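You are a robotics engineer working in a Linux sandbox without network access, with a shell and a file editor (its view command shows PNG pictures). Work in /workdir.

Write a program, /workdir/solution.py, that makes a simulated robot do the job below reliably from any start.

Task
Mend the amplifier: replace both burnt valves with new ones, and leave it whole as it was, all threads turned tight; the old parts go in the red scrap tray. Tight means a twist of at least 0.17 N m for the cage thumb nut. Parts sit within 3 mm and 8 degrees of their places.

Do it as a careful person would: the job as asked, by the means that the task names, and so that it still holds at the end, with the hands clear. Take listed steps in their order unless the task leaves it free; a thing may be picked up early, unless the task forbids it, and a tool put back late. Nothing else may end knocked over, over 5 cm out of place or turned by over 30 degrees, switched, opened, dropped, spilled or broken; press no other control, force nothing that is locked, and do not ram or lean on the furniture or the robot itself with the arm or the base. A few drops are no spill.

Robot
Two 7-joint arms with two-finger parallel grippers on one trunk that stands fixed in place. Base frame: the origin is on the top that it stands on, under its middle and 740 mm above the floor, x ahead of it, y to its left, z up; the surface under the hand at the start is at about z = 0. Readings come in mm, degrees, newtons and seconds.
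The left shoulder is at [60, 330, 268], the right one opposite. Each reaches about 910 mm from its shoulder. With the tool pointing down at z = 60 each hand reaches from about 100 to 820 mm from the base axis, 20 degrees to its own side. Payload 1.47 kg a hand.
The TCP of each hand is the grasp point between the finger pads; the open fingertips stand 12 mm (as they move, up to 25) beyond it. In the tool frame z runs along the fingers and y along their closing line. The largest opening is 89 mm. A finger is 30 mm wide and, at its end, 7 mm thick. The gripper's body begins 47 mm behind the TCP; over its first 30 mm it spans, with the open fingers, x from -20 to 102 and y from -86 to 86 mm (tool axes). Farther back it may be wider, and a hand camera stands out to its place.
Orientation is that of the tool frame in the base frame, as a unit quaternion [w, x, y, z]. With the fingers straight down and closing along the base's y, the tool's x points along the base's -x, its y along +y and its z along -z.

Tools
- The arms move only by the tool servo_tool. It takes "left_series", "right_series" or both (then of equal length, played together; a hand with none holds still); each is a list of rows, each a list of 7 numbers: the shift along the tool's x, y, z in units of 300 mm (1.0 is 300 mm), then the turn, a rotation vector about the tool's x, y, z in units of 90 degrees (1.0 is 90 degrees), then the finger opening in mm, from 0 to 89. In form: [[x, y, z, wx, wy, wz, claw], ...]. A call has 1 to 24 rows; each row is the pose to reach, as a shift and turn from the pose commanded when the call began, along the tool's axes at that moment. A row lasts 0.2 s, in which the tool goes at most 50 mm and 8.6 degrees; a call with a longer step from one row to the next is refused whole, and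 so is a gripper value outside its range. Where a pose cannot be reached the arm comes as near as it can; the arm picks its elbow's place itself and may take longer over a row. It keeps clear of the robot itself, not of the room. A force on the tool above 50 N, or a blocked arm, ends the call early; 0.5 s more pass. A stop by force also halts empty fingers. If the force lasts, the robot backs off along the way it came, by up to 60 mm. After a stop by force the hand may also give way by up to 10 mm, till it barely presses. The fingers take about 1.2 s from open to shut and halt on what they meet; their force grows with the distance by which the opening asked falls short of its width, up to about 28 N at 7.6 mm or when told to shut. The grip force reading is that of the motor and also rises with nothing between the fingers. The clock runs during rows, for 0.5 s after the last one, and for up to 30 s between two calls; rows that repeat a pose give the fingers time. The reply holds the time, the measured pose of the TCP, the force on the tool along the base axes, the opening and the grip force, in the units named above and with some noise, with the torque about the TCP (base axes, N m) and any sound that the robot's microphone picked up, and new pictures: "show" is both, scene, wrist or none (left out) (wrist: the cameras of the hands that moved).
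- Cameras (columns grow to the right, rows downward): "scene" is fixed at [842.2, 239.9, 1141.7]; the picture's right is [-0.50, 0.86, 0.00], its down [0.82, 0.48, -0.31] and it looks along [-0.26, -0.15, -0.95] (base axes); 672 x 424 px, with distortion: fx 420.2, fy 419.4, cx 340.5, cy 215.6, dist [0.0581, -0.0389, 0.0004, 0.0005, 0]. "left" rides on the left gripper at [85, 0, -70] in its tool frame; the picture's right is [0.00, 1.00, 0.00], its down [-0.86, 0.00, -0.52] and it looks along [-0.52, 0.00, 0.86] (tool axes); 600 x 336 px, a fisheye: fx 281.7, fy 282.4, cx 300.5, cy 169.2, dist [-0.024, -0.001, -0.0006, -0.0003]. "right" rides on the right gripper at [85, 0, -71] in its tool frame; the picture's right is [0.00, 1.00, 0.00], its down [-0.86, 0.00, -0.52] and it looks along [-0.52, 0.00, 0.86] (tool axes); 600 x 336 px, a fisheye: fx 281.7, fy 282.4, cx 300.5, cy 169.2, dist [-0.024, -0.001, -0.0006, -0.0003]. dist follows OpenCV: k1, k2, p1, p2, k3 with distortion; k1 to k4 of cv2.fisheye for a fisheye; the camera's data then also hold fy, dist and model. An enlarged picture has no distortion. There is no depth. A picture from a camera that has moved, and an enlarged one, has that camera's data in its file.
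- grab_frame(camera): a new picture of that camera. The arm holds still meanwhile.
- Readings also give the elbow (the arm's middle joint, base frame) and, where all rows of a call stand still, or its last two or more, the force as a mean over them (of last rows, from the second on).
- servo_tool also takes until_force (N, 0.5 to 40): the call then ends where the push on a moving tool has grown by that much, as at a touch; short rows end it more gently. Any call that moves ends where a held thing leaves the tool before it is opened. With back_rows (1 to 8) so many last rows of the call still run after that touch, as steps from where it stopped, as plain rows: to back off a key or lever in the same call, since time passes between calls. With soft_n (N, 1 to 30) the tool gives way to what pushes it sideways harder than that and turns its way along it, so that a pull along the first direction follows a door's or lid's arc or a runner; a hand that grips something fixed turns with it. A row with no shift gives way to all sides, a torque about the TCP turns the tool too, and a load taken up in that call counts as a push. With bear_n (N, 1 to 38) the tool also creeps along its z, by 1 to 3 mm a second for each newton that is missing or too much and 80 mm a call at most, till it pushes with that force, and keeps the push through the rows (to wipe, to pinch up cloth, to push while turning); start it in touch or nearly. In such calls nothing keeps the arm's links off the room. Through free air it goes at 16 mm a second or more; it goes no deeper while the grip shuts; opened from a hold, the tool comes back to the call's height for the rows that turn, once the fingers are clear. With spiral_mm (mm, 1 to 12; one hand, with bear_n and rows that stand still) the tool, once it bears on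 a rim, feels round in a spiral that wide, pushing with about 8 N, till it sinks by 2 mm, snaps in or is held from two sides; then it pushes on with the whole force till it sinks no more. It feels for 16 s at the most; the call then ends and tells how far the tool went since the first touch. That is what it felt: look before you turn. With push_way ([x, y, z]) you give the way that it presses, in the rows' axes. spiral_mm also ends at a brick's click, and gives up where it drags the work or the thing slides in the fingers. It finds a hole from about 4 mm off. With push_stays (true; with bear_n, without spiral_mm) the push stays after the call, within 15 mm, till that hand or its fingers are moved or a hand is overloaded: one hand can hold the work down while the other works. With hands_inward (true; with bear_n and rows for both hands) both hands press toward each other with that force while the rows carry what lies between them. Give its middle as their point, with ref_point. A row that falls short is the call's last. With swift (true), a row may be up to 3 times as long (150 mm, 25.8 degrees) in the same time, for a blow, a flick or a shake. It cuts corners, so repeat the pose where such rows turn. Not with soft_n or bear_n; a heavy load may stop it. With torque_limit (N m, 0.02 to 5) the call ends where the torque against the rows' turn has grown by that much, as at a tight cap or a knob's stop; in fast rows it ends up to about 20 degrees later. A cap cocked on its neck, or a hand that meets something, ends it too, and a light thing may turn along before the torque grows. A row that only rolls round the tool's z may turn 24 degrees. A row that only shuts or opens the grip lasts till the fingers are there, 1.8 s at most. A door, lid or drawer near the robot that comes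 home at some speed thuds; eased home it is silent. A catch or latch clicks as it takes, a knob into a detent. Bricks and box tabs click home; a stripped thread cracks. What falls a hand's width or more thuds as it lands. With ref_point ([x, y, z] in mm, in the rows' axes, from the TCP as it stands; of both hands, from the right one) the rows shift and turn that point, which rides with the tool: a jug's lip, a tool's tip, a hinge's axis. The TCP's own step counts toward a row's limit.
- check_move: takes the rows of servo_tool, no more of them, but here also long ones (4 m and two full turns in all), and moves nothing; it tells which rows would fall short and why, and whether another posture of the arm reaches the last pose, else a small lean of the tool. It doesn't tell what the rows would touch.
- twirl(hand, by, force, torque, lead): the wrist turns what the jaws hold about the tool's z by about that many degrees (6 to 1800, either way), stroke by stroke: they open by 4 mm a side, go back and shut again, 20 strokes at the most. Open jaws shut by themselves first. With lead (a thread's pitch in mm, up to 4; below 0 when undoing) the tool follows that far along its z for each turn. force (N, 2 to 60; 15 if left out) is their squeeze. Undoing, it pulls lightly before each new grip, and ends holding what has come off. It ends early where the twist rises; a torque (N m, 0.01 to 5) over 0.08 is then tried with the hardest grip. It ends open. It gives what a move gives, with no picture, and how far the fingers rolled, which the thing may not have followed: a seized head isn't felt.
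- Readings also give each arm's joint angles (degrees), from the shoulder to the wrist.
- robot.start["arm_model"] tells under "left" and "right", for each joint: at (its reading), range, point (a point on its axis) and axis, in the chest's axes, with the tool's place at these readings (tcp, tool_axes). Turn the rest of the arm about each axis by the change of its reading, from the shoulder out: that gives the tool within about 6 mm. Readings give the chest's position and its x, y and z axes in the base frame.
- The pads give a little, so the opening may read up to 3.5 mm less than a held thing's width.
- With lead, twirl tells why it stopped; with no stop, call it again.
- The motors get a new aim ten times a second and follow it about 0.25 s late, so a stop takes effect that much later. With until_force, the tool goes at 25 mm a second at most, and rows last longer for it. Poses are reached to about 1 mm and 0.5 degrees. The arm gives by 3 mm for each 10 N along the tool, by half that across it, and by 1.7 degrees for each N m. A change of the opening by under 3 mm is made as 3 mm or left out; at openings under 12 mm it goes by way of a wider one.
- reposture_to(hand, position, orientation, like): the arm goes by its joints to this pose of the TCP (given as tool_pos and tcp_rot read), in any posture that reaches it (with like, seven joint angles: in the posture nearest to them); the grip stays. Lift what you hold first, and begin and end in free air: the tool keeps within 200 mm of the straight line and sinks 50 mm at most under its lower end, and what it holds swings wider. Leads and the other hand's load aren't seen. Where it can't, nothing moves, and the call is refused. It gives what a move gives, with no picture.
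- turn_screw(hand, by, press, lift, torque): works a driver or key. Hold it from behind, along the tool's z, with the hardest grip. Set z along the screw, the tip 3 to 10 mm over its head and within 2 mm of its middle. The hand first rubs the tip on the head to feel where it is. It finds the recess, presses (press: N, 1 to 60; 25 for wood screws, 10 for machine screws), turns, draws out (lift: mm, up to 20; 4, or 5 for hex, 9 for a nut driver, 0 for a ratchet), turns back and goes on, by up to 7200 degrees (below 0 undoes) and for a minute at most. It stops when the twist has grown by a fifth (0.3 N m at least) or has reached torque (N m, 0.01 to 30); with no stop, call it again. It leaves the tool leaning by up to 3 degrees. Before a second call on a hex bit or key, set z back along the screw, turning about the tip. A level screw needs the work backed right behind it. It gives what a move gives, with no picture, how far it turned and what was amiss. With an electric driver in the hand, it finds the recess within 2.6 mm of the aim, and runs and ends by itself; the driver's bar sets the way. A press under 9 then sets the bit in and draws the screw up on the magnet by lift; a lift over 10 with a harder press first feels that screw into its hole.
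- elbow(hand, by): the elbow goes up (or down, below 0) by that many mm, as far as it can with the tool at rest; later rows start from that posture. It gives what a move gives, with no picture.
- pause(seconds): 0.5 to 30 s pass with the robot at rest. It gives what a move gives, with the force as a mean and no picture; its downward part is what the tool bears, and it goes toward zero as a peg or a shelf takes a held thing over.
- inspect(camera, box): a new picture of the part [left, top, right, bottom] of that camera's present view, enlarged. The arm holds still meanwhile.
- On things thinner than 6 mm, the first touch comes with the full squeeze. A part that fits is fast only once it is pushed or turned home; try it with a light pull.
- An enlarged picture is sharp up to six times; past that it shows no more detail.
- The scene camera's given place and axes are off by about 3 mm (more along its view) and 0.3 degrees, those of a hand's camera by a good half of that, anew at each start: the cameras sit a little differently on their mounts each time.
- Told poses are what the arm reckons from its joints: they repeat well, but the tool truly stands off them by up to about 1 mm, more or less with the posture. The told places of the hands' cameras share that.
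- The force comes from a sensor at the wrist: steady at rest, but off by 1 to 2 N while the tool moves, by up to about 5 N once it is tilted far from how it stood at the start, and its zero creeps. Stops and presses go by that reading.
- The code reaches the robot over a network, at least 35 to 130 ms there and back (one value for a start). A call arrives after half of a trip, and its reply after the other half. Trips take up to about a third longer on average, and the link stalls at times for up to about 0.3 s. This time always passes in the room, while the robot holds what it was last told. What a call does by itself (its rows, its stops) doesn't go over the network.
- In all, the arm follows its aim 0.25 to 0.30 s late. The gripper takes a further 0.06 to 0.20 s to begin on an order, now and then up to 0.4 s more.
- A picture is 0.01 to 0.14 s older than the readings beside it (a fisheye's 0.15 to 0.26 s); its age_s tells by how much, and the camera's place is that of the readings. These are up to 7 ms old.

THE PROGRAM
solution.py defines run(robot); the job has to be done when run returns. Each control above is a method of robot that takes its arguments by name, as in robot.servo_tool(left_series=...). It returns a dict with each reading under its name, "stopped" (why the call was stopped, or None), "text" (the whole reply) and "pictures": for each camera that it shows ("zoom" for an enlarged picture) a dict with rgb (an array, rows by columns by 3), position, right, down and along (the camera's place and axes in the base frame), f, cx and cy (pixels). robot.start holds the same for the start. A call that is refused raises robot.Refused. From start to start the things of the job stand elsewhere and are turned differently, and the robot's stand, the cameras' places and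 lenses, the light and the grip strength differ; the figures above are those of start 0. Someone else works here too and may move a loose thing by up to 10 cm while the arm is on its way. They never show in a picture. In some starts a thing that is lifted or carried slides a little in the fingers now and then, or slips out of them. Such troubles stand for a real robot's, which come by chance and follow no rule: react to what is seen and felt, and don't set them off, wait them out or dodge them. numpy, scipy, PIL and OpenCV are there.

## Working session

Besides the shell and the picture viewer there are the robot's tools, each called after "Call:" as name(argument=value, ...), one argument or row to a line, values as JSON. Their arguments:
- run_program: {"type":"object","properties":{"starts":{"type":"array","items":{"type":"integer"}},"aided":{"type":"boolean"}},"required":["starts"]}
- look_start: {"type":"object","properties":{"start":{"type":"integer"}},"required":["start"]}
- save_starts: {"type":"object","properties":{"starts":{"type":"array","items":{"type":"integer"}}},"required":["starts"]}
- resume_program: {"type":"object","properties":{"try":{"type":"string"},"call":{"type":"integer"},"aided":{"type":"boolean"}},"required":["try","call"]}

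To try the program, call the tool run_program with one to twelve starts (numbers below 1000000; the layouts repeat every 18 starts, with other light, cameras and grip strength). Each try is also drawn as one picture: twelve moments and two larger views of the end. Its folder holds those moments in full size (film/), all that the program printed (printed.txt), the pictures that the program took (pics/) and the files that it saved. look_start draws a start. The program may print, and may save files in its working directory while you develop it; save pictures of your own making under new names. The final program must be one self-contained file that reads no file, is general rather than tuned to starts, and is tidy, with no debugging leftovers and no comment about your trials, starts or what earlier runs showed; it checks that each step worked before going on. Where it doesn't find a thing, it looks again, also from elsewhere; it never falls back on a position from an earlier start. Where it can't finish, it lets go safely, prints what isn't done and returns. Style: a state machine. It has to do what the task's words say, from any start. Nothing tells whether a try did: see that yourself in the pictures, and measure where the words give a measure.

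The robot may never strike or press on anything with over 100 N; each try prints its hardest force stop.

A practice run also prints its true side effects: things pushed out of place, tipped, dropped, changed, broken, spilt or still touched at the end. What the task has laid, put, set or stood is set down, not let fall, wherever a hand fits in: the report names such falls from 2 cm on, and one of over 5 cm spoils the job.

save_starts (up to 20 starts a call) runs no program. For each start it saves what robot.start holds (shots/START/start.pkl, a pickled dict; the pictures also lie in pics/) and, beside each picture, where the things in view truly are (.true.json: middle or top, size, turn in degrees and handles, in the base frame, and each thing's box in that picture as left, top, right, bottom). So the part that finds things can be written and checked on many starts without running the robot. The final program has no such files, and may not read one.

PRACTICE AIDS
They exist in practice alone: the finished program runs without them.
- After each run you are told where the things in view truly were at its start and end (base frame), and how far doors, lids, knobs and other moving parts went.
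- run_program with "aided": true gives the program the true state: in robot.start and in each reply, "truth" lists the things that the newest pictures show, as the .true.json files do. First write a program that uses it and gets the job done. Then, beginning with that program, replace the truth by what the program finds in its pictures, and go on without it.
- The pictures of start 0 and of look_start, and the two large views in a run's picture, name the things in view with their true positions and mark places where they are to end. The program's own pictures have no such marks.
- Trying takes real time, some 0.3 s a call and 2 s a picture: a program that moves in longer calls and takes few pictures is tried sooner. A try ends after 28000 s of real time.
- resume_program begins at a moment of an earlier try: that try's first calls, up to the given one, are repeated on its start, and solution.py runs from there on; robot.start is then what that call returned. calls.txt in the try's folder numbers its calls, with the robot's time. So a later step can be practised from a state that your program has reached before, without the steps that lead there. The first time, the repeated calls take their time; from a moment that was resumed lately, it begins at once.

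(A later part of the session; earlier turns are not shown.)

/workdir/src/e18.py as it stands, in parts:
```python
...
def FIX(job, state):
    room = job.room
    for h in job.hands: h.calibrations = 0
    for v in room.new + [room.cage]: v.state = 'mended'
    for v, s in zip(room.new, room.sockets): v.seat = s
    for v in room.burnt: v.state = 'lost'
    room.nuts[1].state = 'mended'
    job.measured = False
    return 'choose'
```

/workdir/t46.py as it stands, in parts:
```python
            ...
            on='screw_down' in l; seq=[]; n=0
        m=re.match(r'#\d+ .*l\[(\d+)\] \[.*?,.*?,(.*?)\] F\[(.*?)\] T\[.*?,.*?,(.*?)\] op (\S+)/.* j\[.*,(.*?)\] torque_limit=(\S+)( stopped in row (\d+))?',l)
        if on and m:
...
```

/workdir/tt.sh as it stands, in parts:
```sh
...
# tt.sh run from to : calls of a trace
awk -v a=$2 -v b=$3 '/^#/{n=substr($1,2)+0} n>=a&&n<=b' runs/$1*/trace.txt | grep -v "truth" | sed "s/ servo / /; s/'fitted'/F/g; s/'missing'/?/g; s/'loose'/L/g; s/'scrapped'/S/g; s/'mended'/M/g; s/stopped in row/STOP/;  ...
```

Call:
run_program(
  starts=[128,129,133,134,136,137,138,139,142,143,144,150],
  aided=true,
)

```text
start 128: the program ran to its end; ended at 961 s after 486 calls; force stops 0; side effects: none; picture: runs/035_start128/film.png
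truly, at the start (base frame, mm): amplifier chassis middle [568.0, 88.0, 77.0], turned 102.0 degrees; valve cage middle [562.0, 87.0, 96.0], turned 102.0 degrees; new valve middle [523.0, -355.0, 16.0], turned 41.0 degrees; new valve middle [583.0, -237.0, 54.0], turned 80.0 degrees; cage thumb nut middle [576.0, 21.0, 149.0], turned 102.0 degrees; cage thumb nut middle [548.0, 154.0, 149.0], turned 102.0 degrees; burnt valve middle [568.0, 62.0, 84.0], turned 102.0 degrees; burnt valve middle [557.0, 113.0, 84.0], turned 102.0 degrees; red scrap tray top [575.0, 415.0, 3.0], turned 71.0 degrees; amplifier leaflet middle [213.0, -21.0, 133.0], turned 93.0 degrees; orange jack plug middle [314.0, 446.0, 16.0], turned 0.0 degrees; orange jack plug middle [348.0, 446.0, 16.0], turned 1.0 degrees; blue jack plug middle [274.0, 446.0, 16.0], turned 178.0 degrees; blue jack plug middle [240.0, 446.0, 16.0], turned 1.0 degrees; pink jack plug middle [200.0, 446.0, 16.0], turned 178.0 degrees
truly, at the end (base frame, mm): amplifier chassis middle [568.0, 89.0, 77.0], turned 102.0 degrees; valve cage middle [562.0, 87.0, 96.0], turned 102.0 degrees; new valve middle [568.0, 62.0, 84.0], turned 102.0 degrees; new valve middle [557.0, 113.0, 84.0], turned 102.0 degrees; cage thumb nut middle [576.0, 21.0, 149.0], turned 133.0 degrees; cage thumb nut middle [548.0, 154.0, 149.0], turned -58.0 degrees; burnt valve middle [615.0, 395.0, 19.0], turned 121.0 degrees; burnt valve middle [559.0, 412.0, 19.0], turned 117.0 degrees; red scrap tray top [575.0, 415.0, 3.0], turned 71.0 degrees; green band t-shirt middle [412.0, -544.0, 46.0], its own corners (two of the hem, then the upper outer ends) [[313.0, -501.0, 2.0], [345.0, -519.0, 1.0], [315.0, -584.0, 30.0], [315.0, -569.0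, 4.0]], the middle of its top edge [470.0, -565.0, 79.0], 13% lying open; orange jack plug middle [348.0, 446.0, 16.0], turned 1.0 degrees; orange jack plug middle [314.0, 446.0, 16.0], turned 0.0 degrees; blue jack plug middle [274.0, 446.0, 16.0], turned 178.0 degrees; red scrap tray middle [575.0, 415.0, 15.0], turned 71.0 degrees; valve block middle [577.0, -273.0, 12.0], turned 80.0 degrees; blue jack plug middle [240.0, 446.0, 16.0], turned 1.0 degrees
screw_down: the thumb nut does not get tight
undo_nut: the thumb nut does not come off
The amplifier is mended.

start 129: the program ran to its end; ended at 631 s after 320 calls; force stops 0; side effects: none; picture: runs/035_start129/film.png
truly, at the start (base frame, mm): amplifier chassis middle [495.0, 59.0, 77.0], turned 112.0 degrees; valve cage middle [489.0, 57.0, 96.0], turned 112.0 degrees; new valve middle [608.0, -277.0, 54.0], turned 85.0 degrees; new valve middle [517.0, -187.0, 16.0], turned -98.0 degrees; cage thumb nut middle [514.0, -6.0, 149.0], turned 112.0 degrees; cage thumb nut middle [464.0, 120.0, 149.0], turned 112.0 degrees; burnt valve middle [498.0, 33.0, 84.0], turned 112.0 degrees; burnt valve middle [479.0, 81.0, 84.0], turned 112.0 degrees; red scrap tray top [615.0, 391.0, 3.0], turned 94.0 degrees; amplifier leaflet middle [217.0, -19.0, 133.0], turned 86.0 degrees
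truly, at the end (base frame, mm): amplifier chassis middle [495.0, 59.0, 77.0], turned 112.0 degrees; valve cage middle [490.0, 56.0, 96.0], turned 112.0 degrees; new valve middle [480.0, 81.0, 84.0], turned 112.0 degrees; new valve middle [499.0, 33.0, 84.0], turned 112.0 degrees; cage thumb nut middle [514.0, -6.0, 149.0], turned -35.0 degrees; cage thumb nut middle [464.0, 120.0, 149.0], turned -44.0 degrees; burnt valve middle [676.0, 387.0, 18.0], turned -180.0 degrees; burnt valve middle [581.0, 384.0, 19.0], turned 137.0 degrees; red scrap tray top [615.0, 391.0, 3.0], turned 94.0 degrees; green band t-shirt middle [411.0, -544.0, 46.0], its own corners (two of the hem, then the upper outer ends) [[313.0, -501.0, 2.0], [345.0, -520.0, 1.0], [315.0, -584.0, 30.0], [315.0, -569.0, 4.0]], the middle of its top edge [470.0, -565.0, 79.0], 13% lying open; orange jack plug middle [348.0, 446.0, 16.0], turned 1.0 degrees; orange jack plug middle [314.0, 446.0, 16.0], turned 0.0 degrees; blue jack plug middle [274.0, 446.0, 16.0], turned 178.0 degrees; blue jack plug middle [240.0, 446.0, 16.0], turned 1.0 degrees; red scrap tray middle [615.0, 391.0, 15.0], turned 94.0 degrees; orange patch cord middle [331.0, 564.0, 12.0]
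The amplifier is mended.

start 133: the program ran to its end; ended at 678 s after 341 calls; force stops 0; side effects: none; picture: runs/035_start133/film.png
truly, at the start (base frame, mm): amplifier chassis middle [541.0, 87.0, 77.0], turned 136.0 degrees; valve cage middle [537.0, 83.0, 96.0], turned 136.0 degrees; new valve middle [654.0, -309.0, 15.0], turned -76.0 degrees; new valve middle [458.0, -209.0, 16.0], turned -50.0 degrees; cage thumb nut middle [585.0, 35.0, 149.0], turned 136.0 degrees; cage thumb nut middle [488.0, 130.0, 149.0], turned 136.0 degrees; burnt valve middle [555.0, 65.0, 84.0], turned 136.0 degrees; burnt valve middle [518.0, 101.0, 84.0], turned 136.0 degrees; red scrap tray top [552.0, 415.0, 3.0], turned 92.0 degrees; amplifier leaflet middle [226.0, 91.0, 133.0], turned 92.0 degrees; orange jack plug middle [314.0, 446.0, 16.0], turned 0.0 degrees; orange jack plug middle [348.0, 446.0, 16.0], turned 1.0 degrees; blue jack plug middle [274.0, 446.0, 16.0], turned 178.0 degrees
truly, at the end (base frame, mm): amplifier chassis middle [541.0, 87.0, 77.0], turned 135.0 degrees; valve cage middle [537.0, 83.0, 96.0], turned 136.0 degrees; new valve middle [519.0, 101.0, 84.0], turned 136.0 degrees; new valve middle [555.0, 64.0, 84.0], turned 136.0 degrees; cage thumb nut middle [585.0, 35.0, 149.0], turned -45.0 degrees; cage thumb nut middle [488.0, 130.0, 149.0], turned -24.0 degrees; burnt valve middle [576.0, 381.0, 19.0], turned 111.0 degrees; burnt valve middle [548.0, 419.0, 18.0], turned -35.0 degrees; red scrap tray top [552.0, 415.0, 3.0], turned 92.0 degrees; green band t-shirt middle [412.0, -544.0, 46.0], its own corners (two of the hem, then the upper outer ends) [[313.0, -501.0, 2.0], [345.0, -519.0, 1.0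], [315.0, -583.0, 30.0], [315.0, -569.0, 4.0]], the middle of its top edge [470.0, -565.0, 79.0], 13% lying open; orange jack plug middle [348.0, 446.0, 16.0], turned 1.0 degrees; orange jack plug middle [314.0, 446.0, 16.0], turned 0.0 degrees; red scrap tray middle [552.0, 415.0, 15.0], turned 92.0 degrees; blue jack plug middle [274.0, 446.0, 16.0], turned 178.0 degrees; blue jack plug middle [240.0, 446.0, 16.0], turned 1.0 degrees; orange patch cord middle [331.0, 564.0, 12.0]
The amplifier is mended.

start 134: the program ran to its end; ended at 646 s after 317 calls; force stops 0; side effects: none; picture: runs/035_start134/film.png
truly, at the start (base frame, mm): amplifier chassis middle [463.0, 96.0, 77.0], turned 89.0 degrees; valve cage middle [456.0, 96.0, 96.0], turned 89.0 degrees; new valve middle [545.0, -296.0, 54.0], turned 95.0 degrees; new valve middle [659.0, -199.0, 15.0], turned -90.0 degrees; cage thumb nut middle [455.0, 28.0, 149.0], turned 89.0 degrees; cage thumb nut middle [457.0, 164.0, 149.0], turned 89.0 degrees; burnt valve middle [456.0, 70.0, 84.0], turned 89.0 degrees; burnt valve middle [456.0, 122.0, 84.0], turned 89.0 degrees; red scrap tray top [559.0, 403.0, 3.0], turned 90.0 degrees; amplifier leaflet middle [167.0, 6.0, 133.0], turned 91.0 degrees; valve block middle [542.0, -259.0, 12.0], turned 95.0 degrees
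truly, at the end (base frame, mm): amplifier chassis middle [463.0, 96.0, 77.0], turned 89.0 degrees; valve cage middle [456.0, 96.0, 96.0], turned 90.0 degrees; new valve middle [457.0, 122.0, 84.0], turned 89.0 degrees; new valve middle [456.0, 70.0, 84.0], turned 89.0 degrees; cage thumb nut middle [455.0, 28.0, 149.0], turned -59.0 degrees; cage thumb nut middle [457.0, 164.0, 149.0], turned -83.0 degrees; burnt valve middle [604.0, 403.0, 19.0], turned 173.0 degrees; burnt valve middle [517.0, 391.0, 19.0], turned -24.0 degrees; red scrap tray top [559.0, 403.0, 3.0], turned 90.0 degrees; green band t-shirt middle [362.0, -544.0, 46.0], its own corners (two of the hem, then the upper outer ends) [[263.0, -501.0, 2.0], [295.0, -519.0, 1.0], [265.0, -583.0, 30.0], [265.0, -569.0, 4.0]], the middle of its top edge [420.0, -565.0, 79.0], 13% lying open; orange jack plug middle [298.0, 446.0, 16.0], turned 1.0 degrees; red scrap tray middle [559.0, 403.0, 15.0], turned 90.0 degrees; orange jack plug middle [264.0, 446.0, 16.0], turned 0.0 degrees; valve block middle [542.0, -259.0, 12.0], turned 95.0 degrees; blue jack plug middle [224.0, 446.0, 16.0], turned 178.0 degrees; orange patch cord middle [281.0, 564.0, 12.0]
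The amplifier is mended.

start 136: the program ran to its end; ended at 652 s after 327 calls; force stops 0; side effects: none; picture: runs/035_start136/film.png
truly, at the start (base frame, mm): amplifier chassis middle [503.0, 77.0, 77.0], turned 68.0 degrees; valve cage middle [497.0, 79.0, 96.0], turned 68.0 degrees; new valve middle [643.0, -322.0, 15.0], turned -29.0 degrees; new valve middle [492.0, -335.0, 15.0], turned -72.0 degrees; cage thumb nut middle [472.0, 16.0, 149.0], turned 68.0 degrees; cage thumb nut middle [522.0, 142.0, 149.0], turned 68.0 degrees; burnt valve middle [487.0, 55.0, 84.0], turned 68.0 degrees; burnt valve middle [506.0, 103.0, 84.0], turned 68.0 degrees; red scrap tray top [518.0, 426.0, 3.0], turned 82.0 degrees; amplifier leaflet middle [231.0, 126.0, 133.0], turned 93.0 degrees; valve block middle [599.0, -241.0, 12.0], turned 83.0 degrees; orange jack plug middle [314.0, 446.0, 16.0], turned 0.0 degrees; orange jack plug middle [348.0, 446.0, 16.0], turned 1.0 degrees; blue jack plug middle [274.0, 446.0, 16.0], turned 178.0 degrees
truly, at the end (base frame, mm): amplifier chassis middle [503.0, 77.0, 77.0], turned 68.0 degrees; valve cage middle [496.0, 78.0, 96.0], turned 68.0 degrees; new valve middle [507.0, 103.0, 84.0], turned 68.0 degrees; new valve middle [488.0, 55.0, 84.0], turned 68.0 degrees; cage thumb nut middle [471.0, 16.0, 149.0], turned -30.0 degrees; cage thumb nut middle [522.0, 142.0, 149.0], turned -128.0 degrees; burnt valve middle [565.0, 415.0, 19.0], turned 71.0 degrees; burnt valve middle [512.0, 425.0, 19.0], turned -39.0 degrees; red scrap tray top [518.0, 426.0, 3.0], turned 82.0 degrees; green band t-shirt middle [412.0, -544.0, 46.0], its own corners (two of the hem, then the upper outer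 ends) [[313.0, -501.0, 2.0], [345.0, -519.0, 1.0], [315.0, -583.0, 30.0], [315.0, -569.0, 4.0]], the middle of its top edge [470.0, -565.0, 79.0], 13% lying open; orange jack plug middle [348.0, 446.0, 16.0], turned 1.0 degrees; orange jack plug middle [314.0, 446.0, 16.0], turned 0.0 degrees; red scrap tray middle [518.0, 426.0, 15.0], turned 82.0 degrees; blue jack plug middle [274.0, 446.0, 16.0], turned 178.0 degrees; blue jack plug middle [240.0, 446.0, 16.0], turned 1.0 degrees; orange patch cord middle [331.0, 564.0, 12.0]
The amplifier is mended.

start 137: the program ran to its end; ended at 580 s after 290 calls; force stops 0; side effects: none; picture: runs/035_start137/film.png
truly, at the start (base frame, mm): amplifier chassis middle [476.0, 80.0, 77.0], turned 92.0 degrees; valve cage middle [469.0, 79.0, 96.0], turned 92.0 degrees; new valve middle [544.0, -262.0, 54.0], turned 79.0 degrees; new valve middle [558.0, -189.0, 54.0], turned 79.0 degrees; cage thumb nut middle [471.0, 12.0, 149.0], turned 92.0 degrees; cage thumb nut middle [467.0, 147.0, 149.0], turned 92.0 degrees; burnt valve middle [470.0, 54.0, 84.0], turned 92.0 degrees; burnt valve middle [468.0, 105.0, 84.0], turned 92.0 degrees; red scrap tray top [581.0, 387.0, 3.0], turned 104.0 degrees; amplifier leaflet middle [222.0, 22.0, 133.0], turned 75.0 degrees; valve block middle [551.0, -226.0, 12.0], turned 79.0 degrees
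truly, at the end (base frame, mm): amplifier chassis middle [476.0, 80.0, 77.0], turned 92.0 degrees; valve cage middle [469.0, 79.0, 96.0], turned 92.0 degrees; new valve middle [471.0, 54.0, 85.0], turned 92.0 degrees; new valve middle [469.0, 106.0, 84.0], turned 92.0 degrees; cage thumb nut middle [471.0, 12.0, 149.0], turned -82.0 degrees; cage thumb nut middle [467.0, 147.0, 149.0], turned -67.0 degrees; burnt valve middle [527.0, 393.0, 19.0], turned 2.0 degrees; burnt valve middle [598.0, 400.0, 19.0], turned 121.0 degrees; red scrap tray top [581.0, 387.0, 3.0], turned 104.0 degrees; green band t-shirt middle [411.0, -544.0, 46.0], its own corners (two of the hem, then the upper outer ends) [[313.0, -501.0, 2.0], [345.0, -520.0, 1.0], [315.0, -584.0, 30.0], [315.0, -569.0, 4.0]], the middle of its top edge [470.0, -565.0, 79.0], 13% lying open; orange jack plug middle [348.0, 446.0, 16.0], turned 1.0 degrees; orange jack plug middle [314.0, 446.0, 16.0], turned 0.0 degrees; blue jack plug middle [274.0, 446.0, 16.0], turned 178.0 degrees; red scrap tray middle [581.0, 387.0, 15.0], turned 104.0 degrees; blue jack plug middle [240.0, 446.0, 16.0], turned 1.0 degrees; valve block middle [551.0, -226.0, 12.0], turned 79.0 degrees
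The amplifier is mended.

start 138: the program ran to its end; ended at 765 s after 393 calls; force stops 0; side effects: none; picture: runs/035_start138/film.png
truly, at the start (base frame, mm): amplifier chassis middle [536.0, 140.0, 77.0], turned 82.0 degrees; valve cage middle [529.0, 140.0, 96.0], turned 82.0 degrees; new valve middle [590.0, -282.0, 15.0], turned -99.0 degrees; new valve middle [591.0, -75.0, 15.0], turned 91.0 degrees; cage thumb nut middle [520.0, 73.0, 149.0], turned 82.0 degrees; cage thumb nut middle [539.0, 208.0, 149.0], turned 82.0 degrees; burnt valve middle [526.0, 115.0, 84.0], turned 82.0 degrees; burnt valve middle [533.0, 166.0, 84.0], turned 82.0 degrees; red scrap tray top [565.0, 472.0, 3.0], turned 55.0 degrees; amplifier leaflet middle [274.0, 146.0, 133.0], turned 84.0 degrees; green band t-shirt middle [461.0, -494.0, 46.0], its own corners (two of the hem, then the upper outer ends) [[363.0, -451.0, 2.0], [395.0, -470.0, 1.0], [365.0, -534.0, 30.0], [365.0, -519.0, 4.0]], the middle of its top edge [520.0, -515.0, 79.0], 13% lying open
truly, at the end (base frame, mm): amplifier chassis middle [536.0, 140.0, 77.0], turned 82.0 degrees; valve cage middle [530.0, 140.0, 96.0], turned 82.0 degrees; new valve middle [526.0, 115.0, 84.0], turned 82.0 degrees; new valve middle [533.0, 166.0, 84.0], turned 82.0 degrees; cage thumb nut middle [520.0, 73.0, 149.0], turned -75.0 degrees; cage thumb nut middle [539.0, 208.0, 149.0], turned -106.0 degrees; burnt valve middle [579.0, 450.0, 19.0], turned -44.0 degrees; burnt valve middle [532.0, 481.0, 19.0], turned -32.0 degrees; red scrap tray top [565.0, 472.0, 3.0], turned 55.0 degrees; green band t-shirt middle [461.0, -494.0, 46.0], its own corners (two of the hem, then the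 upper outer ends) [[363.0, -451.0, 2.0], [395.0, -470.0, 1.0], [365.0, -534.0, 30.0], [365.0, -519.0, 4.0]], the middle of its top edge [520.0, -515.0, 79.0], 13% lying open; orange jack plug middle [398.0, 496.0, 16.0], turned 1.0 degrees; orange jack plug middle [364.0, 496.0, 16.0], turned 0.0 degrees; blue jack plug middle [324.0, 496.0, 16.0], turned 178.0 degrees; blue jack plug middle [290.0, 496.0, 16.0], turned 1.0 degrees; amplifier leaflet middle [274.0, 146.0, 133.0], turned 84.0 degrees; red scrap tray middle [565.0, 472.0, 15.0], turned 55.0 degrees
park: the thumb nut has slipped out of the left hand
park: the cage has slipped out of the left hand
The amplifier is mended.

start 139: the program ran to its end; ended at 726 s after 353 calls; force stops 0; side effects: none; picture: runs/035_start139/film.png
truly, at the start (base frame, mm): amplifier chassis middle [568.0, 68.0, 77.0], turned 88.0 degrees; valve cage middle [561.0, 69.0, 96.0], turned 88.0 degrees; new valve middle [665.0, -236.0, 15.0], turned -3.0 degrees; new valve middle [604.0, -138.0, 40.0], turned -40.0 degrees; cage thumb nut middle [559.0, 1.0, 149.0], turned 88.0 degrees; cage thumb nut middle [563.0, 137.0, 149.0], turned 88.0 degrees; burnt valve middle [560.0, 43.0, 84.0], turned 88.0 degrees; burnt valve middle [562.0, 95.0, 84.0], turned 88.0 degrees; red scrap tray top [563.0, 417.0, 3.0], turned 55.0 degrees; amplifier leaflet middle [220.0, 0.0, 133.0], turned 83.0 degrees; valve block middle [602.0, -242.0, 12.0], turned 85.0 degrees
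truly, at the end (base frame, mm): amplifier chassis middle [568.0, 69.0, 77.0], turned 88.0 degrees; valve cage middle [562.0, 69.0, 96.0], turned 88.0 degrees; new valve middle [561.0, 43.0, 84.0], turned 88.0 degrees; new valve middle [563.0, 95.0, 84.0], turned 88.0 degrees; cage thumb nut middle [559.0, 1.0, 149.0], turned -43.0 degrees; cage thumb nut middle [563.0, 137.0, 149.0], turned -64.0 degrees; burnt valve middle [593.0, 391.0, 19.0], turned -24.0 degrees; burnt valve middle [518.0, 432.0, 18.0], turned 134.0 degrees; red scrap tray top [563.0, 417.0, 3.0], turned 55.0 degrees; green band t-shirt middle [412.0, -544.0, 46.0], its own corners (two of the hem, then the upper outer ends) [[313.0, -501.0, 2.0], [345.0, -519.0, 1.0], [315.0, -583.0, 30.0], [315.0, -569.0, 4.0]], the middle of its top edge [470.0, -565.0, 79.0], 13% lying open; orange jack plug middle [348.0, 446.0, 16.0], turned 1.0 degrees; orange jack plug middle [314.0, 446.0, 16.0], turned 0.0 degrees; blue jack plug middle [274.0, 446.0, 16.0], turned 178.0 degrees; red scrap tray middle [563.0, 417.0, 15.0], turned 55.0 degrees; blue jack plug middle [240.0, 446.0, 16.0], turned 1.0 degrees; orange patch cord middle [331.0, 564.0, 12.0]
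The amplifier is mended.

start 142: the program ran to its end; ended at 883 s after 505 calls; force stops 0; side effects: none; picture: runs/035_start142/film.png
truly, at the start (base frame, mm): amplifier chassis middle [597.0, 65.0, 77.0], turned 113.0 degrees; valve cage middle [591.0, 62.0, 96.0], turned 113.0 degrees; new valve middle [572.0, -324.0, 15.0], turned 81.0 degrees; new valve middle [634.0, -165.0, 15.0], turned 178.0 degrees; cage thumb nut middle [618.0, 0.0, 149.0], turned 113.0 degrees; cage thumb nut middle [564.0, 124.0, 149.0], turned 113.0 degrees; burnt valve middle [602.0, 38.0, 84.0], turned 113.0 degrees; burnt valve middle [581.0, 86.0, 84.0], turned 113.0 degrees; red scrap tray top [557.0, 385.0, 3.0], turned 88.0 degrees; amplifier leaflet middle [234.0, 44.0, 133.0], turned 101.0 degrees; valve block middle [580.0, -230.0, 12.0], turned 90.0 degrees; orange jack plug middle [348.0, 446.0, 16.0], turned 1.0 degrees; orange jack plug middle [314.0, 446.0, 16.0], turned 0.0 degrees
truly, at the end (base frame, mm): amplifier chassis middle [597.0, 65.0, 77.0], turned 113.0 degrees; valve cage middle [592.0, 62.0, 96.0], turned 113.0 degrees; new valve middle [581.0, 86.0, 84.0], turned 113.0 degrees; new valve middle [602.0, 38.0, 84.0], turned 113.0 degrees; cage thumb nut middle [618.0, 0.0, 149.0], turned -76.0 degrees; cage thumb nut middle [564.0, 124.0, 149.0], turned -33.0 degrees; burnt valve middle [507.0, 388.0, 19.0], turned 142.0 degrees; burnt valve middle [565.0, 384.0, 19.0], turned -42.0 degrees; red scrap tray top [557.0, 385.0, 3.0], turned 88.0 degrees; green band t-shirt middle [412.0, -544.0, 46.0], its own corners (two of the hem, then the upper outer ends) [[313.0, -501.0, 2.0], [345.0, -519.0, 1.0], [315.0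, -583.0, 30.0], [315.0, -569.0, 4.0]], the middle of its top edge [470.0, -565.0, 79.0], 13% lying open; orange jack plug middle [348.0, 446.0, 16.0], turned 1.0 degrees; orange jack plug middle [314.0, 446.0, 16.0], turned 0.0 degrees; red scrap tray middle [557.0, 385.0, 15.0], turned 88.0 degrees; blue jack plug middle [274.0, 446.0, 16.0], turned 178.0 degrees; blue jack plug middle [240.0, 446.0, 16.0], turned 1.0 degrees; orange patch cord middle [331.0, 564.0, 12.0]
park: the thumb nut has slipped out of the left hand
fit_nut: the thumb nut has slipped out of the left hand
The amplifier is mended.

start 143: the program ran to its end; ended at 872 s after 468 calls; force stops 0; side effects: none; picture: runs/035_start143/film.png
truly, at the start (base frame, mm): amplifier chassis middle [658.0, 166.0, 77.0], turned 92.0 degrees; valve cage middle [651.0, 166.0, 96.0], turned 92.0 degrees; new valve middle [578.0, -137.0, 15.0], turned -7.0 degrees; new valve middle [690.0, -87.0, 15.0], turned -8.0 degrees; cage thumb nut middle [653.0, 98.0, 149.0], turned 92.0 degrees; cage thumb nut middle [649.0, 234.0, 149.0], turned 92.0 degrees; burnt valve middle [652.0, 140.0, 84.0], turned 92.0 degrees; burnt valve middle [650.0, 192.0, 84.0], turned 92.0 degrees; red scrap tray top [674.0, 464.0, 3.0], turned 98.0 degrees; amplifier leaflet middle [278.0, 229.0, 133.0], turned 96.0 degrees; green band t-shirt middle [461.0, -444.0, 46.0], its own corners (two of the hem, then the upper outer ends) [[363.0, -401.0, 2.0], [395.0, -420.0, 1.0], [365.0, -484.0, 30.0], [365.0, -469.0, 4.0]], the middle of its top edge [520.0, -465.0, 79.0], 13% lying open; valve block middle [630.0, -130.0, 12.0], turned 90.0 degrees
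truly, at the end (base frame, mm): amplifier chassis middle [658.0, 166.0, 77.0], turned 92.0 degrees; valve cage middle [652.0, 166.0, 96.0], turned 92.0 degrees; new valve middle [651.0, 192.0, 84.0], turned 92.0 degrees; new valve middle [653.0, 140.0, 84.0], turned 92.0 degrees; cage thumb nut middle [653.0, 98.0, 149.0], turned -47.0 degrees; cage thumb nut middle [649.0, 234.0, 149.0], turned -76.0 degrees; burnt valve middle [701.0, 460.0, 19.0], turned -11.0 degrees; burnt valve middle [637.0, 474.0, 19.0], turned -50.0 degrees; red scrap tray top [674.0, 464.0, 3.0], turned 98.0 degrees; green band t-shirt middle [461.0, -444.0, 46.0], its own corners (two of the hem, then the upper outer ends) [[363.0, -401.0, 2.0], [395.0, -420.0, 1.0], [365.0, -484.0, 30.0], [365.0, -469.0, 4.0]], the middle of its top edge [520.0, -465.0, 79.0], 13% lying open; amplifier leaflet middle [278.0, 229.0, 133.0], turned 96.0 degrees; orange jack plug middle [398.0, 546.0, 16.0], turned 1.0 degrees; orange jack plug middle [364.0, 546.0, 16.0], turned 0.0 degrees; blue jack plug middle [324.0, 546.0, 16.0], turned 178.0 degrees; blue jack plug middle [290.0, 546.0, 16.0], turned 1.0 degrees; pink jack plug middle [250.0, 546.0, 16.0], turned 178.0 degrees
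fit_cage: the cage does not go onto its posts
lift_part: the thumb nut has slipped out of the left hand
The amplifier is mended.

start 144: the program ran to its end; ended at 2138 s after 1145 calls; force stops 0; side effects: none; picture: runs/035_start144/film.png
truly, at the start (base frame, mm): amplifier chassis middle [532.0, 168.0, 77.0], turned 88.0 degrees; valve cage middle [525.0, 169.0, 96.0], turned 88.0 degrees; new valve middle [510.0, -165.0, 16.0], turned -17.0 degrees; new valve middle [666.0, -52.0, 15.0], turned 9.0 degrees; cage thumb nut middle [523.0, 101.0, 149.0], turned 88.0 degrees; cage thumb nut middle [527.0, 237.0, 149.0], turned 88.0 degrees; burnt valve middle [524.0, 143.0, 84.0], turned 88.0 degrees; burnt valve middle [526.0, 195.0, 84.0], turned 88.0 degrees; red scrap tray top [653.0, 496.0, 3.0], turned 113.0 degrees; green band t-shirt middle [461.0, -444.0, 46.0], its own corners (two of the hem, then the upper outer ends) [[363.0, -401.0, 2.0], [395.0, -420.0, 1.0], [365.0, -484.0, 30.0], [365.0, -469.0, 4.0]], the middle of its top edge [520.0, -465.0, 79.0], 13% lying open; amplifier leaflet middle [263.0, 140.0, 133.0], turned 81.0 degrees; valve block middle [622.0, -130.0, 12.0], turned 95.0 degrees
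truly, at the end (base frame, mm): amplifier chassis middle [532.0, 168.0, 77.0], turned 88.0 degrees; valve cage middle [434.0, 414.0, 46.0], turned 179.0 degrees; new valve middle [510.0, -165.0, 16.0], turned -17.0 degrees; new valve middle [517.0, 142.0, 88.0], turned 89.0 degrees; cage thumb nut middle [675.0, 328.0, 6.0], turned 158.0 degrees; cage thumb nut middle [676.0, 257.0, 6.0], turned 137.0 degrees; burnt valve middle [598.0, 459.0, 19.0], turned 27.0 degrees; burnt valve middle [666.0, 504.0, 19.0], turned -22.0 degrees; red scrap tray top [653.0, 496.0, 3.0], turned 113.0 degrees; green band t-shirt middle [461.0, -444.0, 46.0], its own corners (two of the hem, then the upper outer ends) [[363.0, -401.0, 2.0], [395.0, -420.0, 1.0], [365.0, -484.0, 30.0], [365.0, -469.0, 4.0]], the middle of its top edge [520.0, -465.0, 79.0], 13% lying open; orange jack plug middle [398.0, 546.0, 16.0], turned 1.0 degrees; orange jack plug middle [364.0, 546.0, 16.0], turned 0.0 degrees; amplifier leaflet middle [263.0, 140.0, 133.0], turned 81.0 degrees; blue jack plug middle [324.0, 546.0, 16.0], turned 178.0 degrees; blue jack plug middle [290.0, 546.0, 16.0], turned 1.0 degrees; pink jack plug middle [250.0, 546.0, 16.0], turned 178.0 degrees
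plug: the new valve does not go into its socket
plug: the new valve does not go into its socket
press_valve: the new valve does not go home
search_table: the new valve is not found
search_table: the new valve is not found
search_table: the new valve is not found
search_table: the new valve is not found

start 150: the program ran to its end; ended at 658 s after 352 calls; force stops 0; side effects: none; picture: runs/035_start150/film.png
truly, at the start (base frame, mm): amplifier chassis middle [585.0, 65.0, 77.0], turned 98.0 degrees; valve cage middle [579.0, 64.0, 96.0], turned 98.0 degrees; new valve middle [596.0, -294.0, 54.0], turned 87.0 degrees; new valve middle [601.0, -220.0, 54.0], turned 87.0 degrees; cage thumb nut middle [588.0, -3.0, 149.0], turned 98.0 degrees; cage thumb nut middle [569.0, 131.0, 149.0], turned 98.0 degrees; burnt valve middle [582.0, 38.0, 84.0], turned 98.0 degrees; burnt valve middle [575.0, 90.0, 84.0], turned 98.0 degrees; red scrap tray top [612.0, 372.0, 3.0], turned 96.0 degrees; amplifier leaflet middle [221.0, 31.0, 133.0], turned 105.0 degrees; valve block middle [599.0, -257.0, 12.0], turned 87.0 degrees
truly, at the end (base frame, mm): amplifier chassis middle [585.0, 65.0, 77.0], turned 98.0 degrees; valve cage middle [579.0, 65.0, 96.0], turned 98.0 degrees; new valve middle [583.0, 38.0, 84.0], turned 98.0 degrees; new valve middle [576.0, 90.0, 84.0], turned 98.0 degrees; cage thumb nut middle [588.0, -3.0, 148.0], turned -83.0 degrees; cage thumb nut middle [569.0, 131.0, 148.0], turned -74.0 degrees; burnt valve middle [648.0, 363.0, 19.0], turned 4.0 degrees; burnt valve middle [579.0, 366.0, 19.0], turned 121.0 degrees; red scrap tray top [612.0, 372.0, 3.0], turned 96.0 degrees; green band t-shirt middle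 [412.0, -544.0, 46.0], its own corners (two of the hem, then the upper outer ends) [[313.0, -501.0, 2.0], [345.0, -519.0, 1.0], [315.0, -583.0, 30.0], [315.0, -569.0, 4.0]], the middle of its top edge [470.0, -565.0, 79.0], 13% lying open; orange jack plug middle [348.0, 446.0, 16.0], turned 1.0 degrees; orange jack plug middle [314.0, 446.0, 16.0], turned 0.0 degrees; blue jack plug middle [274.0, 446.0, 16.0], turned 178.0 degrees; blue jack plug middle [240.0, 446.0, 16.0], turned 1.0 degrees; red scrap tray middle [612.0, 372.0, 15.0], turned 96.0 degrees; orange patch cord middle [331.0, 564.0, 12.0]
The amplifier is mended.
```

```bash
cd /workdir; grep "^==" runs/035_start144/trace.txt | cut -c1-40 | tr '\n' ' ' | sed 's/== //g; s/real [0-9]*s*//g; s/\[[^ ]*//g' | cut -c1-1500; echo; awk '/^#/{n=substr($1,2)+0} n>=160&&n<=215' runs/035_start144/trace.txt | sed "s/ servo / /; s/'fitted'/F/g; s/'missing'/?/g; s/'loose'/L/g; s/'scrapped'/S/g; s/'mended'/M/g; s/ j\[[^]]*\]//; s/stopped in row/STOP/; s/(left hand)//; s/('cage thum[^)]*),//g; s/('burnt[^)]*),*//g;s/('valve [^)]*),*//g" | cut -c1-190
```

```text
survey (call 0)   'f measure (call 12)   undo_nut (call 22)   park (call 42)   'fi undo_nut (call 48)   park (call 68)   'h lift_cage (call 74)   park (call 81)   'l pull_valve (call 87)   scrap (call 94)   ' check_tray (call 102)   pull_valve (call 104)   scrap (call 111)    check_tray (call 123)   search_seats (call 125)   search_block (call 125)   search_table (call 168)   fetch_lying (call 177)   roll_away (call 177)   find_again (call 185)   fetch_lying (call 189)   pick_up (call 189)   hand_over (call 197)   plug (call 214)    recover (call 262)   survey (call 264)   measure (call 273)   plug (call 281)    recover (call 336)   survey (call 338)   measure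 (call 347)   plug (call 355)    press_valve (call 374)   recover (call 394)   survey (call 397)   search_seats (call 406)   search_near (call 410)   search_block (call 440)   search_table (call 477)   recover (call 574)   survey (call 576)   search_seats (call 585)   search_near (call 589)   search_block (call 621)   search_table (call 657)   recover (call 753)   survey (call 755)   search_seats (call 764)   measure (call 768)   fetch_standing (call 776)   search_seats (call 783)   search_near (call 787)   search_block (call 811)   search_table (call 848)   recover (call 955)   survey (call 957)   search_seats (call 966)   search_near (call 970)   search_block (call 996)   search_table (call 1034)   

#160 t=359.1 (6r) r[12] [800.5,-299.4,162.0] F[0.5,-0.1,0.1] T[-0.01,0.05,0.01] op 88.9/0.0
#161 t=359.1 (1r) inspe right
#162 t=361.9 (4r) r[10] [799.9,-259.4,162.0] F[0.4,-0.1,-0.1] T[-0.03,0.04,0.01] op 88.9/0.1
#163 t=363.1 (2r) repos r[0] [799.9,-258.9,162.4] F[0.5,0.0,-0.1] T[-0.03,0.05,0.02] op 88.9/0.1
#164 t=363.1 (2r) inspe right
      fit_loose_valve 0.00 None
      fit_loose_valve 0.00 None
#165 t=369.8 (11r) r[11] [500.4,-383.8,168.7] F[0.7,-0.2,0.1] T[0.02,0.11,0.0] op 88.9/0.0
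#166 t=369.8 (1r) inspe right
#167 t=372.4 (4r) r[9] [505.6,-343.5,168.3] F[0.3,-0.2,-0.4] T[0.02,0.05,0.0] op 88.9/0.0
#168 t=372.4 (2r) inspe right
      fit_loose_valve 0.00 None
      fit_loose_valve 0.00 None
== search_table (call 168) real 906s [L, L, L, S, S, L, ?]
     truth [('new valve',[510,-165,16],-17,92),('new valve',[666,-52,15],9,92),]
#169 t=379.2 (11r) r[11] [614.1,-94.7,314.3] F[0.4,-0.2,-0.1] T[0.02,0.06,0.0] op 88.9/0.0
#170 t=380.9 (4r) repos r[0] [614.1,-94.7,314.7] F[0.5,-0.1,0.1] T[0.0,0.09,0.02] op 88.9/0.1
#171 t=380.9 (2r) inspe right
#172 t=383.8 (5r) r[11] [634.0,-142.0,314.1] F[0.4,0.2,-0.2] T[-0.04,0.07,0.01] op 88.9/0.0
#173 t=383.8 (1r) inspe right
      likely valve [[500, -180, 0], [448, 60, 50]]
#174 t=386.7 (5r) r[10] [498.7,-201.0,168.9] F[0.4,-0.1,-0.4] T[0.01,0.07,0.01] op 88.9/0.1
#175 t=386.7 (1r) inspe right
#176 t=389.2 (4r) r[9] [487.6,-162.7,168.9] F[0.3,-0.4,-0.2] T[0.04,0.05,0.01] op 88.9/0.1
#177 t=389.2 (1r) inspe right
      fit_loose_valve 1.00 [510.4,-164.3,13.4] yaw 72.0 z[0.264,0.963,-0.052]
      looks_burnt False
== fetch_lying (call 177) real 943s [L, L, L, S, S, L, L]
     truth [('new valve',[510,-165,16],-17,92),('new valve',[666,-52,15],9,92),]
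== roll_away (call 177) real 943s [L, L, L, S, S, L, L]
     truth [('new valve',[510,-165,16],-17,92),('new valve',[666,-52,15],9,92),]
#178 t=394.2 (6r) r[9] [659.9,-65.2,104.9] F[0.2,-0.3,-0.2] T[0.02,0.05,0.0] op 54.7/0.1
#179 t=394.2 (1r) inspe right
     fit sight valve_outline sup 0.75 seen 1.00 moved [-0.4, 0.9, 0.0] 1.1deg -> [665.7,-50.6,15.3] yaw -71.6 z[0.333,-0.942,-0.035]
#180 t=395.8 (3r) r[1] [659.8,-65.3,104.9] F[0.5,0.2,-0.3] T[-0.04,0.09,0.01] op 12.2/0.1
#181 t=396.8 (2r) r[2] [659.1,-64.5,62.5] F[0.3,0.2,0.4] T[-0.03,0.04,0.02] op 12.2/0.0
#182 t=398.3 (3r) r[3] [659.8,-64.1,54.9] F[0.1,-0.1,0.3] T[-0.01,0.02,0.0] op 12.2/0.1 until_force=2 STOP 3 (right hand): FORCE
#183 t=401.5 (7r) r[13] [699.7,-51.2,55.2] F[0.3,-0.3,3.2] T[0.02,0.07,0.0] op 12.2/0.1 bear_n=3
#184 t=403.0 (3r) r[4] [699.1,-51.0,60.7] F[0.4,-0.2,-0.5] T[0.01,0.08,0.0] op 12.2/0.1
#185 t=404.6 (2r) r[1] [698.1,-51.4,99.1] F[0.2,0.1,-0.3] T[-0.04,0.05,0.01] op 12.2/0.1
== find_again (call 185) real 970s [L, L, L, S, S, L, L]
     truth [('new valve',[510,-165,16],-17,92),('new valve',[697,-42,16],18,92),]
#186 t=407.3 (5r) r[6] [679.9,-45.9,166.3] F[0.2,-0.1,-0.3] T[-0.01,0.03,0.01] op 88.9/0.1
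#187 t=407.3 (1r) inspe right
#188 t=410.1 (6r) r[10] [664.4,-10.2,166.4] F[0.3,-0.2,-0.1] T[0.01,0.05,0.0] op 88.9/0.0
#189 t=410.1 (1r) inspe right
      fit_loose_valve 1.00 [697.7,-40.8,14.0] yaw -71.6 z[0.278,-0.96,-0.043]
      looks_burnt False
== fetch_lying (call 189) real 986s [L, L, L, S, S, L, L]
     truth [('new valve',[510,-165,16],-17,92),('new valve',[697,-42,16],18,92),]
== pick_up (call 189) real 986s [L, L, L, S, S, L, L]
     truth [('new valve',[510,-165,16],-17,92),('new valve',[697,-42,16],18,92),]
#190 t=415.9 (8r) r[14] [692.7,-25.8,86.3] F[0.5,0.0,-0.1] T[-0.01,0.08,0.0] op 54.7/0.1
#191 t=417.0 (1r) repos r[0] [693.3,-25.7,89.2] F[0.5,-0.1,-0.1] T[0.01,0.05,0.01] op 54.7/0.1
#192 t=417.0 (1r) inspe right
     fit sight valve_outline sup 0.87 seen 1.00 moved [-0.5, 1.0, 0.0] 0.3deg -> [697.1,-39.7,15.3] yaw -73.9 z[0.273,-0.961,-0.035]
#193 t=418.4 (2r) r[1] [693.2,-25.7,88.9] F[0.4,-0.1,-0.3] T[-0.01,0.07,0.01] op 45.7/0.1
#194 t=419.2 (1r) r[1] [693.0,-24.6,88.9] F[0.5,-0.3,-0.3] T[0.01,0.08,0.01] op 45.7/0.1
#195 t=422.6 (5r) r[13] [692.5,-22.9,29.0] F[0.4,-0.1,0.1] T[-0.02,0.07,0.01] op 45.7/0.0 until_force=5
#196 t=424.0 (2r) r[1] [692.7,-23.2,29.2] F[0.4,-0.2,0.4] T[0.01,0.06,0.02] op 32.0/27.9
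#197 t=425.5 (3r) r[4] [693.1,-23.9,70.1] F[0.4,0.0,-0.6] T[-0.01,0.06,0.02] op 32.0/27.8
== hand_over (call 197) real 1011s [L, L, L, S, S, 'held', L]
     truth [('new valve',[510,-165,16],-17,92),('new valve',[699,-43,56],18,93),]
#198 t=430.2 (9r) r[20] [499.3,-151.8,268.7] F[0.4,-0.2,-0.6] T[0.04,0.06,0.04] op 32.0/27.9
#199 t=430.2 (2r) inspe right
     fit see_load valve_outline sup 0.75 seen 0.91 moved [0.6, 1.5, 1.5] 0.6deg -> [500.2,-128.3,271.7] yaw -76.9 z[0.128,0.762,0.635]
#200 t=433.7 (8r) l[13] [511.3,-62.7,326.9] F[3.3,-0.6,2.8] T[0.37,0.31,-0.38] op 60.1/0.0
#201 t=435.1 (3r) l[4] [511.5,-62.0,326.6] F[3.3,-0.7,2.8] T[0.37,0.3,-0.38] op 60.1/0.0
#202 t=435.1 (1r) inspe left
#203 t=437.4 (5r) l[8] [511.5,-62.3,326.8] F[3.4,-0.7,2.9] T[0.39,0.32,-0.4] op 60.1/0.0
#204 t=437.4 (2r) inspe left
#205 t=439.8 (3r) l[8] [511.8,-62.1,326.8] F[3.3,-0.7,2.8] T[0.38,0.3,-0.38] op 60.1/0.1
#206 t=439.8 (2r) inspe left
     fit circle valve_outline sup 0.70 seen 0.87 moved [1.5, -0.2, -1.2] 0.1deg -> [501.7,-128.6,270.5] yaw -77.0 z[0.129,0.761,0.636]
      stripe_turned [501.7,-128.6,270.5] yaw 34.1 z[0.129,0.761,0.636] clarity 0.36
#207 t=441.3 (2r) l[3] [513.6,-62.3,325.6] F[3.2,-0.7,2.9] T[0.38,0.29,-0.37] op 42.8/0.0
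#208 t=442.1 (1r) l[1] [513.5,-62.4,325.7] F[3.2,-0.8,2.8] T[0.38,0.3,-0.37] op 42.8/0.0
#209 t=445.2 (5r) l[12] [505.8,-104.6,290.4] F[3.3,-0.8,2.9] T[0.4,0.3,-0.38] op 42.8/0.1 until_force=5
#210 t=446.6 (3r) l[1] [506.2,-104.2,290.8] F[1.3,-0.1,3.7] T[0.37,0.37,-0.38] op 28.4/27.8
#211 t=447.8 (4r) r[1] [499.6,-151.7,268.4] F[0.3,-0.1,-0.1] T[0.04,0.04,0.03] op 54.4/0.0
#212 t=449.0 (2r) r[3] [509.1,-194.6,316.8] F[0.3,-0.1,-0.5] T[0.07,0.06,0.03] op 54.4/0.0
#213 t=451.9 (6r) r[11] [419.9,-379.9,359.6] F[0.5,0.1,0.0] T[-0.04,0.08,0.01] op 88.9/0.2
#214 t=453.3 (3r) repos r[0] [420.0,-380.0,359.8] F[0.6,0.2,-0.2] T[-0.04,0.1,0.01] op 88.9/0.0
== plug (call 214) real 1073s [L, L, L, S, S, 'held', L]
     truth [('new valve',[510,-165,16],-17,92),('new valve',[501,-129,271],152,51),]
#215 t=456.6 (6r) l[13] [524.7,141.6,240.8] F[-0.5,-0.2,-0.3] T[0.02,-0.08,0.0] op 28.4/27.6
```

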